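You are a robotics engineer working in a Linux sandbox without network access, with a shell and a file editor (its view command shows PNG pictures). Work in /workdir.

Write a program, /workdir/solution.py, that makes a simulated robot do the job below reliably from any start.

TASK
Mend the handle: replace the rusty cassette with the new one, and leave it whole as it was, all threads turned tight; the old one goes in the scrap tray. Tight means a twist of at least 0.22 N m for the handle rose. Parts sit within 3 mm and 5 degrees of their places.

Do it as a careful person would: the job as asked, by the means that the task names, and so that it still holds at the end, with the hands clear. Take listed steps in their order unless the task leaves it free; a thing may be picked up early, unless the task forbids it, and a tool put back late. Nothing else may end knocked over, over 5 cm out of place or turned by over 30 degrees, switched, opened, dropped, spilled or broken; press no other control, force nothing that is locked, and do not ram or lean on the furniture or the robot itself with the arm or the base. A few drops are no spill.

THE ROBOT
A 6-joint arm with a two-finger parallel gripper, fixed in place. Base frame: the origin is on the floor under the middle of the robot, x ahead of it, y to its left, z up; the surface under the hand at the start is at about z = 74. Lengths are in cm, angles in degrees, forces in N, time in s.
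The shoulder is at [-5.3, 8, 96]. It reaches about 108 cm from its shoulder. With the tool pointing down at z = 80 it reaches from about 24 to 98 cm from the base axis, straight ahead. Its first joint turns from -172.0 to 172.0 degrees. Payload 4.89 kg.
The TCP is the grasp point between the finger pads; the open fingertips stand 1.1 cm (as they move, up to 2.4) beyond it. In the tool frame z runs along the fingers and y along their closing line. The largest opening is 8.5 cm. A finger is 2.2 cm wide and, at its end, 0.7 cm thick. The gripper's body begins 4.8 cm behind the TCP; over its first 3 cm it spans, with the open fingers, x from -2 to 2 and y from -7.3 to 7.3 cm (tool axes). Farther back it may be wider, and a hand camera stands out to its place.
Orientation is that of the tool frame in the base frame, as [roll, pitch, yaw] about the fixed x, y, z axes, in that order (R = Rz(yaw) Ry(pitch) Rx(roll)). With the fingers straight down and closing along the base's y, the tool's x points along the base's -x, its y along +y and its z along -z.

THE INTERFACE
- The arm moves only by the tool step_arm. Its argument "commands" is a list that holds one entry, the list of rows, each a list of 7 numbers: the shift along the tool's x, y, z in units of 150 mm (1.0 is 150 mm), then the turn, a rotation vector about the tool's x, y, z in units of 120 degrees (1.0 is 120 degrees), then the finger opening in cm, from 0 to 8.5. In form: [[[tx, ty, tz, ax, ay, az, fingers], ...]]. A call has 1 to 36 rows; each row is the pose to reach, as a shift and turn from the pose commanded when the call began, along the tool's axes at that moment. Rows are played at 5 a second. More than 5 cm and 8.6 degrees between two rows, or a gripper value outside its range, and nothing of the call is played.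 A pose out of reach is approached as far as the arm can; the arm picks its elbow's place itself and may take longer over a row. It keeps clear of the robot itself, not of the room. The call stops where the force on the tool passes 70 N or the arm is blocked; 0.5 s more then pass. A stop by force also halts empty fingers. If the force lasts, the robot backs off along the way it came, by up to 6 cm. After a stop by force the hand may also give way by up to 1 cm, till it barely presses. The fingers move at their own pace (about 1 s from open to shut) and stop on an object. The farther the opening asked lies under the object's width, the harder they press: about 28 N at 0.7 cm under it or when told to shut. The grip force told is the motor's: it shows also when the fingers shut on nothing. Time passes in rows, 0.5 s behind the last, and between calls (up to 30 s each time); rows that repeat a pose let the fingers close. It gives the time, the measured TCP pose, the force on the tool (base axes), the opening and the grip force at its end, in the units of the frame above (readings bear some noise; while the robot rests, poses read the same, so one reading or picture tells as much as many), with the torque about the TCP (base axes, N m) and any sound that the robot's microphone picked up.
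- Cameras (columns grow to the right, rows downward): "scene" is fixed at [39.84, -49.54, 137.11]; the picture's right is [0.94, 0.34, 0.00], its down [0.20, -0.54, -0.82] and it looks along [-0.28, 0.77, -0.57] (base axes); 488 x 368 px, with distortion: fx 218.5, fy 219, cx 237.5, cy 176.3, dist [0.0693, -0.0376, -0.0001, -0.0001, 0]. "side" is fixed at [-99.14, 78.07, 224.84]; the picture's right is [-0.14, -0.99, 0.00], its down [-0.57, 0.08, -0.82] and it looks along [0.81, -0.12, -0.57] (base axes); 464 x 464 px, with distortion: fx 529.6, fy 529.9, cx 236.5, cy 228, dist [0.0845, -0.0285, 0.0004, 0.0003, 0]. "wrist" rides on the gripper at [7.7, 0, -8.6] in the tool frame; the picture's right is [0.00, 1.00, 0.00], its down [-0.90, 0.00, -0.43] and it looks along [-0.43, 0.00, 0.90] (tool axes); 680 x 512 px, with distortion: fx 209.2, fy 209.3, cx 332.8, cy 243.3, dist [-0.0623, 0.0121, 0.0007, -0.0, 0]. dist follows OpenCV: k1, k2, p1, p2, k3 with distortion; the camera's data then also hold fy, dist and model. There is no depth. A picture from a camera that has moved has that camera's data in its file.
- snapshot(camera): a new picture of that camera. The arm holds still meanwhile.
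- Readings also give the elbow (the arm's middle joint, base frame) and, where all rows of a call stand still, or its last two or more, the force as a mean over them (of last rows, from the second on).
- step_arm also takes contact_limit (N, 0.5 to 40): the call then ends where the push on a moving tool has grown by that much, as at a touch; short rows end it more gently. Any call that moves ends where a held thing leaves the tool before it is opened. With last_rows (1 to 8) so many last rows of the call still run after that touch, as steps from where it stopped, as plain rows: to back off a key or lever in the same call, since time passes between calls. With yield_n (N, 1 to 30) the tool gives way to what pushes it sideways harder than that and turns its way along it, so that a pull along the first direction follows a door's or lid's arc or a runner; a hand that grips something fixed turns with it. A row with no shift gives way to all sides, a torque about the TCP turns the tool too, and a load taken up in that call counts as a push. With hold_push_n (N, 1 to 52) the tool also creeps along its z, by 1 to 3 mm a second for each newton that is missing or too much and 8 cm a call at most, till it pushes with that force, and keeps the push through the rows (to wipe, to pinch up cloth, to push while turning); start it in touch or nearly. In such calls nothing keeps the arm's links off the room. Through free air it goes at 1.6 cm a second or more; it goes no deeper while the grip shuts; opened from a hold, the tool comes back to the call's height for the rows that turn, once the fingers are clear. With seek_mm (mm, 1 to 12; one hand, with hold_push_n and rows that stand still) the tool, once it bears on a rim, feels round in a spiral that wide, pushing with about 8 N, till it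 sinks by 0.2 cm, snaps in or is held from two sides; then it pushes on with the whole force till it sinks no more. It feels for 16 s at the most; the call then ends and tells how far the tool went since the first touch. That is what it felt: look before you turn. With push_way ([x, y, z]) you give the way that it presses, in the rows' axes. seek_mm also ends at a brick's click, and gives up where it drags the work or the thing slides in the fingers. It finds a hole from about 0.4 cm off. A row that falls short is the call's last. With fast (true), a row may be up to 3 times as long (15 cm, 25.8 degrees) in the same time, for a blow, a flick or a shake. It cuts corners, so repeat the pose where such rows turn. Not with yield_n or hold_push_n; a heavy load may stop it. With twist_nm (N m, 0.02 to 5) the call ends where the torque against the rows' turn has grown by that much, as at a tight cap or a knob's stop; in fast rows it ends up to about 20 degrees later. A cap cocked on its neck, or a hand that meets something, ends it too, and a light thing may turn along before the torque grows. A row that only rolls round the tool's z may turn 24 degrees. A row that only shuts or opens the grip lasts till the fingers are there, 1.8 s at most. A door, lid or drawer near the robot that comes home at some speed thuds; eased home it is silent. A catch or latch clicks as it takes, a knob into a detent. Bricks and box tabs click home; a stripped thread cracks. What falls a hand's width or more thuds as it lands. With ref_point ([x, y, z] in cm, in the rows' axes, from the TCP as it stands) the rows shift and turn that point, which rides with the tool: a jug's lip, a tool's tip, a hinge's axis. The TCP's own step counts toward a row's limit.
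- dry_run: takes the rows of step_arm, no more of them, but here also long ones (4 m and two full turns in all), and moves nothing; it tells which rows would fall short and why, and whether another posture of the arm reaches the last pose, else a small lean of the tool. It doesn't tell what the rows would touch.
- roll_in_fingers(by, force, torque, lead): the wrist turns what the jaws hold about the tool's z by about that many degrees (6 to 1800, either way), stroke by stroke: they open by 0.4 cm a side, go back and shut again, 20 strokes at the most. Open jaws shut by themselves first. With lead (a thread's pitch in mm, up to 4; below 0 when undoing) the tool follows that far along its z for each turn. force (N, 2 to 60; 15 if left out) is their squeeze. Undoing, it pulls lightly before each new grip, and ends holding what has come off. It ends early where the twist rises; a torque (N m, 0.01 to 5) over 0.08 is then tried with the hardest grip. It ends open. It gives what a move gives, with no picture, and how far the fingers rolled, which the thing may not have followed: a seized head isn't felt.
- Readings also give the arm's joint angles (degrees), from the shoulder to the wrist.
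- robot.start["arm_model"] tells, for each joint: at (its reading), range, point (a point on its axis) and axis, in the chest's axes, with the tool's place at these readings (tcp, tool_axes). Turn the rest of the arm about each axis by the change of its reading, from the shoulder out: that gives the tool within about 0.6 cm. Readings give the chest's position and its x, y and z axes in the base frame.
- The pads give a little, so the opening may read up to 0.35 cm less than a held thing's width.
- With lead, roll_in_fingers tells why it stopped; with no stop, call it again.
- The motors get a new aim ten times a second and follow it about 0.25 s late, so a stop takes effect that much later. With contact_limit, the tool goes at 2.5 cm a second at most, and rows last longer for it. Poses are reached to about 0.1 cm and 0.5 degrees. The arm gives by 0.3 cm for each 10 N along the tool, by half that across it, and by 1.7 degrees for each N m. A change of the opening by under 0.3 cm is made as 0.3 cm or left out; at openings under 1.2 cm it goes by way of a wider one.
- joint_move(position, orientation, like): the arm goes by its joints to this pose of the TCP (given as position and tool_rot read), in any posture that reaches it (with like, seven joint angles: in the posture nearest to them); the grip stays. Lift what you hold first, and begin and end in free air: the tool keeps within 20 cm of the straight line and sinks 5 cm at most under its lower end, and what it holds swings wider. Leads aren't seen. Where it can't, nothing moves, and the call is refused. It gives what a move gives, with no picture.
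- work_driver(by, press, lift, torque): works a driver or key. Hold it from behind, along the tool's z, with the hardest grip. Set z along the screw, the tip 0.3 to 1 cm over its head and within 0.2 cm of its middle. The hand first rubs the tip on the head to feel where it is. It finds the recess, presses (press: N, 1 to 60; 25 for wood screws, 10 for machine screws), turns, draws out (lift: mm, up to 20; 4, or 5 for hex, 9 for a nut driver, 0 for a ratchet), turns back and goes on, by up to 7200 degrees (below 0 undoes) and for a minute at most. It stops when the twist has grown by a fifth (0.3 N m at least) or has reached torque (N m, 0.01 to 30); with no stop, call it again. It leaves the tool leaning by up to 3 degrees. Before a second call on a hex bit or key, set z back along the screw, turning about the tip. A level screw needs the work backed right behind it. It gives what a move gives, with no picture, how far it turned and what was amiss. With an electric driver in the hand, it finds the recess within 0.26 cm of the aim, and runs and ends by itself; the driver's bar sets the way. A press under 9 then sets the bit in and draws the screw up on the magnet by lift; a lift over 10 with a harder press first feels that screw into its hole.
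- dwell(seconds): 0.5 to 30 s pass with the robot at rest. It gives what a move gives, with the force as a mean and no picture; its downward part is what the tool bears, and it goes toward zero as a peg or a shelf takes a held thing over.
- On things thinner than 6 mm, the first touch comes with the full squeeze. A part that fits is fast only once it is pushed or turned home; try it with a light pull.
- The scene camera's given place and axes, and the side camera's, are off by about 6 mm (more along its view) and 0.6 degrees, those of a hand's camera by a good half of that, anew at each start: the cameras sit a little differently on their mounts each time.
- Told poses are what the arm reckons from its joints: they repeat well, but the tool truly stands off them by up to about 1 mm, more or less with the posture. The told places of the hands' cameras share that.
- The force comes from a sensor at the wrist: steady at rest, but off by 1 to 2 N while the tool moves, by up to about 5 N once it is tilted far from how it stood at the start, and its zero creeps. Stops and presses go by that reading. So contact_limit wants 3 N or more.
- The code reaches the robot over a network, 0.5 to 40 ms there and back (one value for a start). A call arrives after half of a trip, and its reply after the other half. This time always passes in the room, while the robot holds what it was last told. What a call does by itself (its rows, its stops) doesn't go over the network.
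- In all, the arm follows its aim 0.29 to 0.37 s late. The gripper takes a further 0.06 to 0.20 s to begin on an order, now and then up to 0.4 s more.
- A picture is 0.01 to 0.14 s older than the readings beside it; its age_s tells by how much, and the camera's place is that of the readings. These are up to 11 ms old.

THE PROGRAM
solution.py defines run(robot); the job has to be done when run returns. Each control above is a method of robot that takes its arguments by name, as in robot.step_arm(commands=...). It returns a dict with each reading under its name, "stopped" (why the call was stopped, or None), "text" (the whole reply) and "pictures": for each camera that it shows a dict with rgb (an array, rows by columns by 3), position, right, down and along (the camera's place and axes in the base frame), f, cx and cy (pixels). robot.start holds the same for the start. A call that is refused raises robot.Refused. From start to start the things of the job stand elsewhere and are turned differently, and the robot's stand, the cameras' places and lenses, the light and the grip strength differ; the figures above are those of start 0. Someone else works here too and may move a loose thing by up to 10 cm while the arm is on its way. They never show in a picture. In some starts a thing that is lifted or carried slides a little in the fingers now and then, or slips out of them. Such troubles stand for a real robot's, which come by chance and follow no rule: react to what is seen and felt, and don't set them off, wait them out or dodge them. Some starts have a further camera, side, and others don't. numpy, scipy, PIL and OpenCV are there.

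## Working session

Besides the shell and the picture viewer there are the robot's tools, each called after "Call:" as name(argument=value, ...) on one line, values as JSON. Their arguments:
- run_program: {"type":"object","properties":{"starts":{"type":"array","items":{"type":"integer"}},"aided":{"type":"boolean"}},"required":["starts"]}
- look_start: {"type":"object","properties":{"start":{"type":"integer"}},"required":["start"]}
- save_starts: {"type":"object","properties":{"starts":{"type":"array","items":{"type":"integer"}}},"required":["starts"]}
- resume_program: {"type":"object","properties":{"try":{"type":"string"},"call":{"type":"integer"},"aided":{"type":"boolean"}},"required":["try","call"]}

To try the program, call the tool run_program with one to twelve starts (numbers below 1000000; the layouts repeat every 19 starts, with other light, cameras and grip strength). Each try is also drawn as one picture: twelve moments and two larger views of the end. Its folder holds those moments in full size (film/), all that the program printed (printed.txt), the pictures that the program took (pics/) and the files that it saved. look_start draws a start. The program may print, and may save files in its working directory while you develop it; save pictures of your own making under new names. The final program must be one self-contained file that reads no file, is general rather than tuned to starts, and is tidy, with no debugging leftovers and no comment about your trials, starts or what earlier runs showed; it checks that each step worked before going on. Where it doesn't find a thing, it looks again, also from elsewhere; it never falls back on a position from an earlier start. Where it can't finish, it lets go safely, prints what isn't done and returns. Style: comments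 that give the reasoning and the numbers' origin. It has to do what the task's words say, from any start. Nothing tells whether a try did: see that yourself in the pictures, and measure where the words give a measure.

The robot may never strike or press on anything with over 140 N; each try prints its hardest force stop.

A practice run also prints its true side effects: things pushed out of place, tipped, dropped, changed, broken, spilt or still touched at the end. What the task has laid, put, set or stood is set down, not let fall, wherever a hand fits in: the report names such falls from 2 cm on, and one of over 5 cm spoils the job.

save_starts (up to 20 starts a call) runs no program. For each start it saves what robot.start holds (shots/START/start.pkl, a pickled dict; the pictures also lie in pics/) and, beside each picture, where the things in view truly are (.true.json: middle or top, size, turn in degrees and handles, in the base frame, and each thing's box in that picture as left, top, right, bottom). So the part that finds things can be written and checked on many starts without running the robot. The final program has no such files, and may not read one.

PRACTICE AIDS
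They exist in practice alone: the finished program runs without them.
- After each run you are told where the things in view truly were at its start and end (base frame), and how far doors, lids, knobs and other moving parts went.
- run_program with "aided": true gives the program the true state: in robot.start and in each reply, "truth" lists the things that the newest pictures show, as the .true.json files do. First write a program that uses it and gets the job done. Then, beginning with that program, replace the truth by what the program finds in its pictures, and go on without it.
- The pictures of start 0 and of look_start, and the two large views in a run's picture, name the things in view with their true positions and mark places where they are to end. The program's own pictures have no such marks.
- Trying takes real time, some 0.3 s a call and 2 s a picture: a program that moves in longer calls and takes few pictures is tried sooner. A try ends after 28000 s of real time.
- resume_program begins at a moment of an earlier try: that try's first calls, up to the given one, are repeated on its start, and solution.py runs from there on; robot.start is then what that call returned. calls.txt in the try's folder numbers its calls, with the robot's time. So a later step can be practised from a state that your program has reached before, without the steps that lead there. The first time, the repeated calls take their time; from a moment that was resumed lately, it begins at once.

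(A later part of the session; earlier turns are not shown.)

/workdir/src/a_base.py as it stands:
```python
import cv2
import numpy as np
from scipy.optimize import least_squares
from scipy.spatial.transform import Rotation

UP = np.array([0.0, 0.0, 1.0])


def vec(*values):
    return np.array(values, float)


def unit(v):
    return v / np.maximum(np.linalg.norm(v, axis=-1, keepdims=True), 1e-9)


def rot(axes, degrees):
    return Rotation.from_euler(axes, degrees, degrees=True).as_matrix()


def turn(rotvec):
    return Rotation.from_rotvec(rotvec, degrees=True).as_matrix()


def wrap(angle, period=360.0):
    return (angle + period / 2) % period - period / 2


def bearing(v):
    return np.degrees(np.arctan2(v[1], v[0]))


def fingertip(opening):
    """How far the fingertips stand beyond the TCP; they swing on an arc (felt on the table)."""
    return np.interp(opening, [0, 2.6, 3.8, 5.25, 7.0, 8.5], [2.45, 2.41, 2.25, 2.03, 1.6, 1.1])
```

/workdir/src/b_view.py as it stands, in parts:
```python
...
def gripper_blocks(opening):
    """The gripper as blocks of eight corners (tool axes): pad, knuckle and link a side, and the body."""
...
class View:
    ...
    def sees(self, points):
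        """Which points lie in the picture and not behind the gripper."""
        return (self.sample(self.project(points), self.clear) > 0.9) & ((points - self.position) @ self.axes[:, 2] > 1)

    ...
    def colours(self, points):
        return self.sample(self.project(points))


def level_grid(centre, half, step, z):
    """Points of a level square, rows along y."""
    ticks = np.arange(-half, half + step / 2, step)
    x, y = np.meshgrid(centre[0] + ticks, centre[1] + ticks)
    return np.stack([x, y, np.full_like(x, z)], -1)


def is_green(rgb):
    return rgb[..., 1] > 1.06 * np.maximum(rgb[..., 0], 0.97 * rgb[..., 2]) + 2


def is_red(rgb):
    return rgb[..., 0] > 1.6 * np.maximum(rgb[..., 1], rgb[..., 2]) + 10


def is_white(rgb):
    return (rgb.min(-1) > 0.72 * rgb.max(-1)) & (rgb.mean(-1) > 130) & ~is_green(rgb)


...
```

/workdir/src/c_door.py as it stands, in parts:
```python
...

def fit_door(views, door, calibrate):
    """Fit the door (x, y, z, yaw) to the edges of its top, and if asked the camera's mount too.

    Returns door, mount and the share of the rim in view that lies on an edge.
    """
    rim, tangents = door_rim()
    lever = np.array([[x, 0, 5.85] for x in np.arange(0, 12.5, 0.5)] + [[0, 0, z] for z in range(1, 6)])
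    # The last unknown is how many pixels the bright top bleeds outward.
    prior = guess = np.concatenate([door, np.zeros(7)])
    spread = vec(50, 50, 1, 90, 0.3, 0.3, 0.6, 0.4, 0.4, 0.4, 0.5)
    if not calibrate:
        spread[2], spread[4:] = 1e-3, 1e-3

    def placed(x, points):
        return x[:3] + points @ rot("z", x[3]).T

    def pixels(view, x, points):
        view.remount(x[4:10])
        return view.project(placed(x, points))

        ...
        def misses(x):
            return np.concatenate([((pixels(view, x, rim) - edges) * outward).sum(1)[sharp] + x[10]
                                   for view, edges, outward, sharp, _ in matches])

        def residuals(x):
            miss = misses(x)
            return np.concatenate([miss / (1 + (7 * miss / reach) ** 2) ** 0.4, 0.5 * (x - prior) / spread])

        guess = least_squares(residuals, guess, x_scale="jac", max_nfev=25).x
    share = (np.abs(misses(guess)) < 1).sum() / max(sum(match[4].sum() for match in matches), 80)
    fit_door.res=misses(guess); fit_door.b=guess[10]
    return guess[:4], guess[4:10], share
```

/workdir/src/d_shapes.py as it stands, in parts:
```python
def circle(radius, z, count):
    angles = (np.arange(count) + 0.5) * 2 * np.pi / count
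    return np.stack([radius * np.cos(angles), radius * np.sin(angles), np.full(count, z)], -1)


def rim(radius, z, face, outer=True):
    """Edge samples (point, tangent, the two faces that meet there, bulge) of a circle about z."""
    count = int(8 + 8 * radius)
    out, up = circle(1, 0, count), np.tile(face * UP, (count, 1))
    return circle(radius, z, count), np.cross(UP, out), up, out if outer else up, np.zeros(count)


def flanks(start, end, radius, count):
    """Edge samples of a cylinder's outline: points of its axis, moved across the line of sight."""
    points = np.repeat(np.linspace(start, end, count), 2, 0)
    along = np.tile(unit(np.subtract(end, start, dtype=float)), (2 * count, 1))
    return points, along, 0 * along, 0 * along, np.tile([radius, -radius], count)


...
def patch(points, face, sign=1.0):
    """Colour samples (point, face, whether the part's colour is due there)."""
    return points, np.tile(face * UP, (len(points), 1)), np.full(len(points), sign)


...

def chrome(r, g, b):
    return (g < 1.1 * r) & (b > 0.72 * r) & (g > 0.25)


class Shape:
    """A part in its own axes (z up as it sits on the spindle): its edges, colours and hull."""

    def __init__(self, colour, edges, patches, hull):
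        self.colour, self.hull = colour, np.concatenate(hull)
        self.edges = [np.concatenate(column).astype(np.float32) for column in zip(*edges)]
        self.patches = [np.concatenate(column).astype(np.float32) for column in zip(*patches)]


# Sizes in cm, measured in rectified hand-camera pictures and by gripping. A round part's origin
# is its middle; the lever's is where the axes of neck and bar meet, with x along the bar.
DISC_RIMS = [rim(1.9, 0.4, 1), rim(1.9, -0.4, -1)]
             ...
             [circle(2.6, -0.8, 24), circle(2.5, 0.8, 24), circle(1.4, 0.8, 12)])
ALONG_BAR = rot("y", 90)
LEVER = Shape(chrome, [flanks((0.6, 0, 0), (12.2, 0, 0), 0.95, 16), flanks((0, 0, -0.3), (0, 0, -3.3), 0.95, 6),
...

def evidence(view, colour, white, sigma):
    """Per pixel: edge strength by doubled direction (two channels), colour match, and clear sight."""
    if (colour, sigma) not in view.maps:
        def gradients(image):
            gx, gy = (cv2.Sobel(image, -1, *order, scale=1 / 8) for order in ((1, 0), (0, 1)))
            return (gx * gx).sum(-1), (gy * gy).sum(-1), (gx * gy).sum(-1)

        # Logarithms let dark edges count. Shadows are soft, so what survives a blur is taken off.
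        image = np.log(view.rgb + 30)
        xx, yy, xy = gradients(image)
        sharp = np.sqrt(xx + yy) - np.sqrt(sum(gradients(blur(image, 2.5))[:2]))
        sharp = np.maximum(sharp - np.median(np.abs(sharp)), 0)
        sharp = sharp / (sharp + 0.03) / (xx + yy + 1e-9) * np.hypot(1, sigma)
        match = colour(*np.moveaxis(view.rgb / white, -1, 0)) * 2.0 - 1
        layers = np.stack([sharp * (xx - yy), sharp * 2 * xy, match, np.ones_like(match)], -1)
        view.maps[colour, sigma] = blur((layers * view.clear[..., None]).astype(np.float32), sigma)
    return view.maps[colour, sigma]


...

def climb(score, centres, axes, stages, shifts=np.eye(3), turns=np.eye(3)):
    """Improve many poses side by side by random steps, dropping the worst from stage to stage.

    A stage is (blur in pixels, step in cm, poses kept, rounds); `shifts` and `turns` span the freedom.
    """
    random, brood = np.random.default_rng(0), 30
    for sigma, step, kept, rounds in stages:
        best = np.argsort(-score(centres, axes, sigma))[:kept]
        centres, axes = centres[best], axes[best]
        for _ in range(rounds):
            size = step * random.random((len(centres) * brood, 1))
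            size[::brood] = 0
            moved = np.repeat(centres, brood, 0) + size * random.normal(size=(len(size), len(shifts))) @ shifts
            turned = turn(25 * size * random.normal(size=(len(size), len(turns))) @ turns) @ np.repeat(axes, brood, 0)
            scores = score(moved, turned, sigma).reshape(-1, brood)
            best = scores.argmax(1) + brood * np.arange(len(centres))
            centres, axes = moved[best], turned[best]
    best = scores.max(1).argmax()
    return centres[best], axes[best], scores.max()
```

View /workdir/v/a.png

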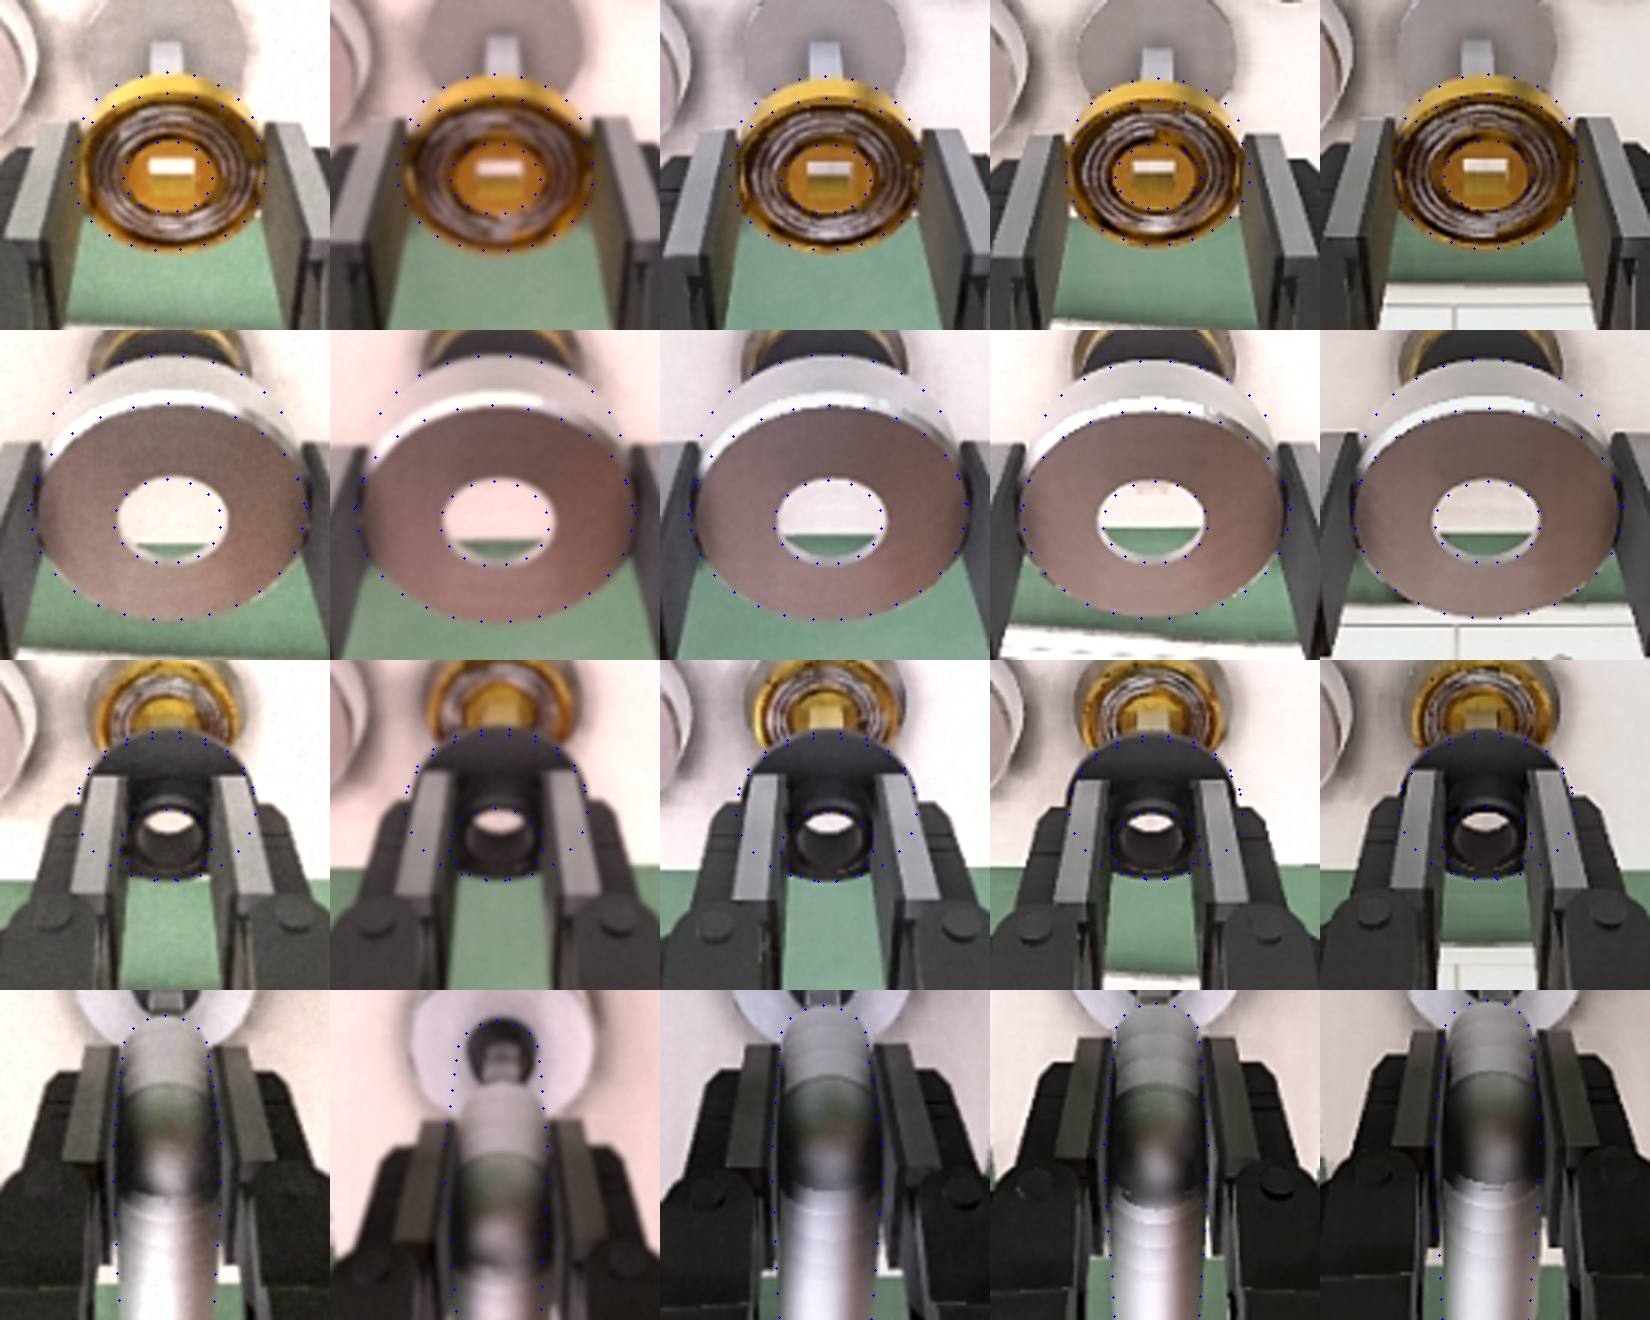

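```bash
cd /workdir
python - <<'EOF'
s=open('/workdir/src/d_shapes.py').read()
s=s.replace('''    def __init__(self, colour, edges, patches, hull):
        self.colour, self.hull = colour, np.concatenate(hull)
''','''    def __init__(self, colour, edges, patches, rings):
        self.colour, self.rings, self.hull = colour, rings, np.concatenate(rings)
''')
s=s.replace('''def chrome(''','''def red(r, g, b):
    return (r > 1.9 * g) & (r > 1.9 * b) & (r > 0.2)


def chrome(''')
i=s.index('ALONG_BAR = '); j=s.index('def evidence')
s=s[:i]+'''ELBOW, ALONG_BAR = vec(-5, 0, 0), rot("y", 90)
NECK_END = rim(0.95, -3.45, -1)
LEVER = Shape(chrome, [flanks((-4.4, 0, 0), (7.2, 0, 0), 0.95, 16), flanks((-5, 0, -0.3), (-5, 0, -3.3), 0.95, 6),
                       (NECK_END[0] + ELBOW,) + NECK_END[1:],
                       [column @ ALONG_BAR.T if column.ndim == 2 else column for column in rim(0.9, 7.4, 1)]],
              [patch(np.linspace((-5, 0, 0), (7, 0, 0), 13), 0), patch(np.linspace((-5, 0, -1), (-5, 0, -3), 3), 0)],
              [circle(0.95, z, 8) + ELBOW for z in (-3.45, -2.3, -1.2, 0)]
              + [circle(0.95, x, 10) @ ALONG_BAR.T for x in np.linspace(-5, 7.4, 11)])
TRAY_RIM = np.array([[-6.5, -5, 3], [6.5, -5, 3], [6.5, 5, 3], [-6.5, 5, 3]])
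TRAY = Shape(red, [flanks(0.85 * a + 0.15 * b, 0.15 * a + 0.85 * b, 0, 6)
                   for a, b in zip(TRAY_RIM, np.roll(TRAY_RIM, -1, 0))],
             [patch(level_grid((0, 0), 1, 0.5, 3).reshape(-1, 3) * (5.5, 4, 1), 0)], [TRAY_RIM * (1, 1, 0), TRAY_RIM])


'''+s[j:]
s=s.replace("the lever's is where the axes of neck and bar meet, with x along the bar.","the lever's lies in the bar, 5 cm from the neck; the tray's is under its middle.")
s=s.replace("turned = turn(25 * size * random.normal(size=(len(size), len(turns))) @ turns) @ np.repeat(axes, brood, 0)","turned = np.repeat(axes, brood, 0) @ turn(size * turns * random.normal(size=(len(size), 3)))")
s=s.replace("size * random.normal(size=(len(size), len(shifts))) @ shifts","size * shifts * random.normal(size=(len(size), 3))")
s=s.replace("shifts=np.eye(3), turns=np.eye(3))","shifts, turns)")
s=s.replace("rounds); `shifts` and `turns` span the freedom.","rounds). `shifts` scales the step along the\n    base's axes, and `turns` gives degrees per cm of step about the part's own.")
s=s.replace("random, brood = np.random.default_rng(0), 30","brood = 30").replace("random.random(","RANDOM.random(").replace("random.normal(","RANDOM.normal(")
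open('/workdir/src/d_shapes.py','w').write(s)
s=open('/workdir/src/a_base.py').read()
s=s.replace('''UP = np.array([0.0, 0.0, 1.0])
''','''UP = np.array([0.0, 0.0, 1.0])
DOWN = np.diag([-1.0, 1.0, -1.0])       # the tool's axes with the fingers down, at heading 0
RANDOM = np.random.default_rng(0)


class Dropped(Exception):
    """The part is not where it was thought to be, or has left the fingers."""


class Failed(Exception):
    """The job cannot go on."""
''')
open('/workdir/src/a_base.py','w').write(s)
s=open('/workdir/src/b_view.py').read()
i=s.index('def is_red'); j=s.index('def is_white'); s=s[:i]+s[j:]
open('/workdir/src/b_view.py','w').write(s)
s=open('/workdir/src/c_door.py').read()
s=s.replace("def fit_door(views, door, calibrate):","def fit_door(views, door, calibrate, height_spread=1e-3):")
s=s.replace("vec(50, 50, 1, 90,","vec(50, 50, height_spread, 90,").replace("spread[2], spread[4:] = 1e-3, 1e-3","spread[4:] = 1e-3").replace("    fit_door.res=misses(guess); fit_door.b=guess[10]\n","")
open('/workdir/src/c_door.py','w').write(s)
EOF
cat > src/e_bench.py <<'EOF'


def tool_axes(heading, pitch=0.0, roll=0.0):
    """Heading runs from the camera to the fingers; a positive pitch raises the camera."""
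    return rot("z", heading) @ DOWN @ rot("y", pitch) @ rot("x", roll)


def tilt(axes):
    return np.degrees(np.arccos(np.clip(axes[..., 2, 2], -1, 1)))


def hand_points(opening):
    """Points that fill the gripper and its camera (tool axes), closely enough to catch the spindle."""
    camera = np.array([[x, y, z] for z in (-7.4, -11) for y in (-3, 3) for x in (3, 9.3)])
    shares = np.stack(np.meshgrid(*(np.linspace(0, 1, n) for n in (4, 3, 4))), -1).reshape(-1, 1, 3)
    corners = np.array([[k >> 2, k >> 1 & 1, k & 1] for k in range(8)])
    weights = np.where(corners, shares, 1 - shares).prod(-1)
    return np.concatenate([weights @ block for block in gripper_blocks(opening) + [camera]])


def placed(points, centres, axes):
    """Points of a body at one pose or at many."""
    return centres[..., None, :] + points @ np.swapaxes(axes, -1, -2)


class Part:
    """A loose thing and where it is believed to be."""

    def __init__(self, name, shape, width=0.0, grip=(0, 0, 0), spare=0.0, seat=0.0, top=0.0, park=(0, 0)):
        self.name, self.shape = name, shape
        self.width, self.grip, self.spare = width, vec(*grip), spare    # grip: the TCP in the part's axes
        self.seat, self.top, self.park = seat, top, park
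        self.centre = self.axes = None
        self.state = "lost"     # or "mounted" (known to sit on the spindle), "loose", "held"


class Bench:
    """The work place as a map of heights, for settling guessed poses and keeping the hand clear."""

    HALF, STEP, COARSE = 54, 0.15, 0.6

    def __init__(self, door, robot_base):
        self.origin, self.yaw = door[:3], door[3]
        self.table = self.origin[2] - 4.4
        self.axes = rot("z", self.yaw)
        self.axes[:, 1] *= np.sign((self.origin - robot_base) @ self.axes[:, 1])
        self.front = bearing(self.axes[:, 1])       # the heading with the camera on the robot's side
        self.parts, self.tray = [], Part("scrap tray", TRAY)
        self.cells = level_grid(self.origin, self.HALF, self.COARSE, self.table)
        self.seen, self.bare = (np.zeros(self.cells.shape[:2], bool) for _ in range(2))

    def at(self, x, y, z):
        """From the spindle's foot: x along the lever, y away from the robot, z up."""
        return self.origin + self.axes @ vec(x, y, z)

    def box(self, x0, x1, y0, y1, top):
        return np.array([self.at(x, y, top) for x in (x0, x1) for y in (y0, y1)])

    def note(self, view):
        seen = view.sees(self.cells)
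        self.seen |= seen
        self.bare |= seen & is_green(view.colours(self.cells))

    def pixels(self, points, step):
        return (points[..., :2] - self.origin[:2] + self.HALF) / step

    def strangers(self):
        """Heights of whatever else covers the table, and of what lies beyond its edge."""
        covered = (self.seen & ~self.bare).astype(np.uint8)
        known = [self.box(-10, 18, -10, 10, 0)]
        if self.tray.centre is not None:
            known.append(placed(TRAY_RIM * 1.6, self.tray.centre, self.tray.axes))
        for corners in known:
            cv2.fillConvexPoly(covered, cv2.convexHull(np.int32(self.pixels(corners, self.COARSE))), 0)
        covered = cv2.morphologyEx(covered, cv2.MORPH_OPEN, cv2.getStructuringElement(cv2.MORPH_ELLIPSE, (9, 9)))
        # Their height is unknown; the tallest is the leaflet, which leans back and stands 27 cm.
        return np.minimum(2 * self.COARSE * cv2.distanceTransform(covered, cv2.DIST_L2, 3), 27)

    def ground(self, without=None, margin=0.0, spindle=True):
        """A function that gives the height of what stands at or within `margin` of given points."""
        solids = [self.box(-6, 14, -6, 6, 0), self.box(-7.2, -6, -0.8, 0.8, -1.3), self.origin + circle(2.2, 0.4, 24)]
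        for x in (-3, 11):      # the brackets
            solids += [self.box(x - 1, x + 1, -8.2, 8.2, -4.2), self.box(x - 1, x + 1, -6.2, 6.2, -2)]
        if spindle:
            solids.append(self.box(-0.4, 0.4, -0.4, 0.4, 4.5))
        if self.tray.centre is not None and without is not self.tray:
            outer, inner, floor = (placed(TRAY_RIM * scale, self.tray.centre, self.tray.axes)
                                   for scale in ((1, 1, 1), (0.85, 0.8, 1), (1, 1, 0.13)))
            solids += [floor] + [np.array([outer[k - 1], outer[k], inner[k - 1], inner[k]]) for k in range(4)]
        for part in self.parts:
            if part is not without and part.state in ("mounted", "loose"):
                rings = [placed(ring, part.centre, part.axes) for ring in part.shape.rings]
                solids += [np.concatenate(pair) for pair in zip(rings, rings[1:])]
        size = int(2 * self.HALF / self.STEP) + 1
        heights = cv2.resize(self.strangers(), (size, size)) + np.float32(self.table)
        for solid in sorted(solids, key=lambda points: points[:, 2].max()):
            outline = cv2.convexHull(np.round(self.pixels(solid, self.STEP)).astype(np.int32))
            cv2.fillConvexPoly(heights, outline, float(solid[:, 2].max()))
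        reach = 2 * int(round(margin / self.STEP)) + 1
        heights = cv2.dilate(heights, cv2.getStructuringElement(cv2.MORPH_ELLIPSE, (reach, reach)))

        def height(points):
            cell = np.clip(self.pixels(points, self.STEP) + 0.5, 0, size - 1).astype(np.int32)
            return heights[cell[..., 1], cell[..., 0]]

        return height


def gap(points, ground):
    """The least height of a set of points over the ground."""
    return (points[..., 2] - ground(points)).min(-1)
EOF
cat > src/f_arm.py <<'EOF'


class Arm:
    """Moves in base coordinates. Rows count from the commanded pose, so that pose is kept track of."""

    def __init__(self, robot):
        self.robot, self.reading = robot, robot.start
        self.base = vec(*robot.start["chest position"]) + robot.start["arm_model"]["point"][0]
        self.opening, self.held_width, self.heard = 8.5, None, ""
        self.resync()

    @property
    def measured(self):
        return vec(*self.reading["position"]), rot("xyz", self.reading["tool_rot"])

    def resync(self):
        self.tcp, self.axes = self.measured

    def outward(self, tcp):
        """The heading in the middle of the last joint's range; the wrist stands 13.3 cm off the arm's plane."""
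        way = tcp - self.base
        return bearing(way) - np.degrees(np.arcsin(13.3 / np.maximum(np.hypot(way[..., 0], way[..., 1]), 14)))

    def wrist(self, tcp, axes):
        """The places of the last two wrist joints (link lengths from the arm's model)."""
        outer = tcp - 24.2 * axes[..., 2]
        angle = np.radians(self.outward(outer))
        left = np.stack([-np.sin(angle), np.cos(angle), 0 * angle], -1)
        return outer, outer - 10 * unit(np.cross(axes[..., 2], left)) - 13.3 * left

    def reaches(self, tcp, axes):
        """Upper arm and forearm span 81.7 cm; a little is kept back from the stretched posture."""
        return np.linalg.norm(self.wrist(tcp, axes)[1] - self.base, axis=-1) < 81.2

    def angles(self, tcp, axes):
        """Heading, pitch and roll, with the heading unwrapped so that no move crosses the wrist's stop."""
        heading, pitch, roll = Rotation.from_matrix(axes @ DOWN).as_euler("ZYX", degrees=True).T
        middle = self.outward(tcp - 24.2 * axes[..., 2])
        return np.stack([middle + wrap(heading - middle), pitch, -roll], -1)

    def path(self, tcp, axes, step, swing=8.0):
        start, end = self.angles(self.tcp, self.axes), self.angles(tcp, axes)
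        count = int(np.ceil(max(np.linalg.norm(tcp - self.tcp) / step, np.abs(end - start).sum() / swing, 0.5)))
        shares = np.arange(1, count + 1) / count
        return [(self.tcp + share * (tcp - self.tcp), tool_axes(*(start + share * (end - start)))) for share in shares]

    def play(self, poses, **limits):
        """One call through the poses; True if it was stopped."""
        rows = [[*self.axes.T @ (tcp - self.tcp) / 15,
                 *Rotation.from_matrix(self.axes.T @ axes).as_rotvec(degrees=True) / 120, self.opening]
                for tcp, axes in poses]
        self.reading = self.robot.step_arm(commands=[np.array(rows).tolist()], **limits)
        why, text = self.reading["stopped"] or "", self.reading["text"]
        self.heard += " ".join(line for line in text.splitlines() if line.startswith("heard"))
        if "row's line" in why:
            # After a touch the command stays on the line that was being followed.
            way = unit(poses[-1][0] - self.tcp)
            self.tcp = self.tcp + way * ((self.measured[0] - self.tcp) @ way)
        elif why or "out of reach" in text:
            self.resync()
        else:
            self.tcp, self.axes = poses[-1]
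        if self.held_width and ("left the tool" in why or self.reading["gripper_width"] < self.held_width - 0.45):
            self.held_width = None
            raise Dropped
        return bool(why)

    def move(self, tcp=None, axes=None, step=3.0, swing=8.0, rest=0, **limits):
        """Go straight, `step` cm and `swing` degrees a row, then stand for `rest` rows; True if stopped."""
        poses = self.path(self.tcp if tcp is None else tcp, self.axes if axes is None else axes, step, swing)
        for k, (place, turned) in enumerate(poses):
            for _ in range(200):    # what is out of reach is drawn in toward the robot
                if self.reaches(place, turned):
                    break
                place = place - 0.2 * unit((place - self.base) * (1, 1, 0))
            poses[k] = place, turned
        poses += poses[-1:] * rest
        # A rotation vector must stay under half a turn within one call.
        turning = np.abs(self.angles(*poses[-1]) - self.angles(self.tcp, self.axes)).sum() > 170
        size = int(170 / swing) if turning else 36
        return any(self.play(poses[k:k + size], **limits) for k in range(0, len(poses), size))

    def to_height(self, z, **options):
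        return self.move(vec(*self.tcp[:2], z), **options)

    def settle(self):
        """In free air the measured pose tells what is commanded; this keeps rounding from adding up."""
        tcp, axes = self.measured
        self.tcp = self.tcp + 0.3 * (tcp - self.tcp)
        self.axes = self.axes @ turn(0.3 * Rotation.from_matrix(self.axes.T @ axes).as_rotvec(degrees=True))

    def grip(self, width):
        """Close with the full squeeze; True if something of that width is held."""
        self.opening = max(width - 1.3, 0)
        self.move(rest=2)
        self.held_width = width if abs(self.reading["gripper_width"] - width) < 0.35 else None
        return self.held_width is not None

    def open(self, opening):
        self.opening, self.held_width = opening, None
        self.move(rest=1)
EOF
sed -i 's/    return np.degrees(np.arctan2(v\[1\], v\[0\]))/    return np.degrees(np.arctan2(v[..., 1], v[..., 0]))/' src/a_base.py
python - <<'EOF'
s=open('/workdir/src/c_door.py').read()
s=s.replace('''    def placed(x, points):
        return x[:3] + points @ rot("z", x[3]).T
''','''    def on_door(x, points):
        return x[:3] + points @ rot("z", x[3]).T
''').replace("placed(","on_door(")
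open('/workdir/src/c_door.py','w').write(s)
EOF
```

```text
(no output)
```

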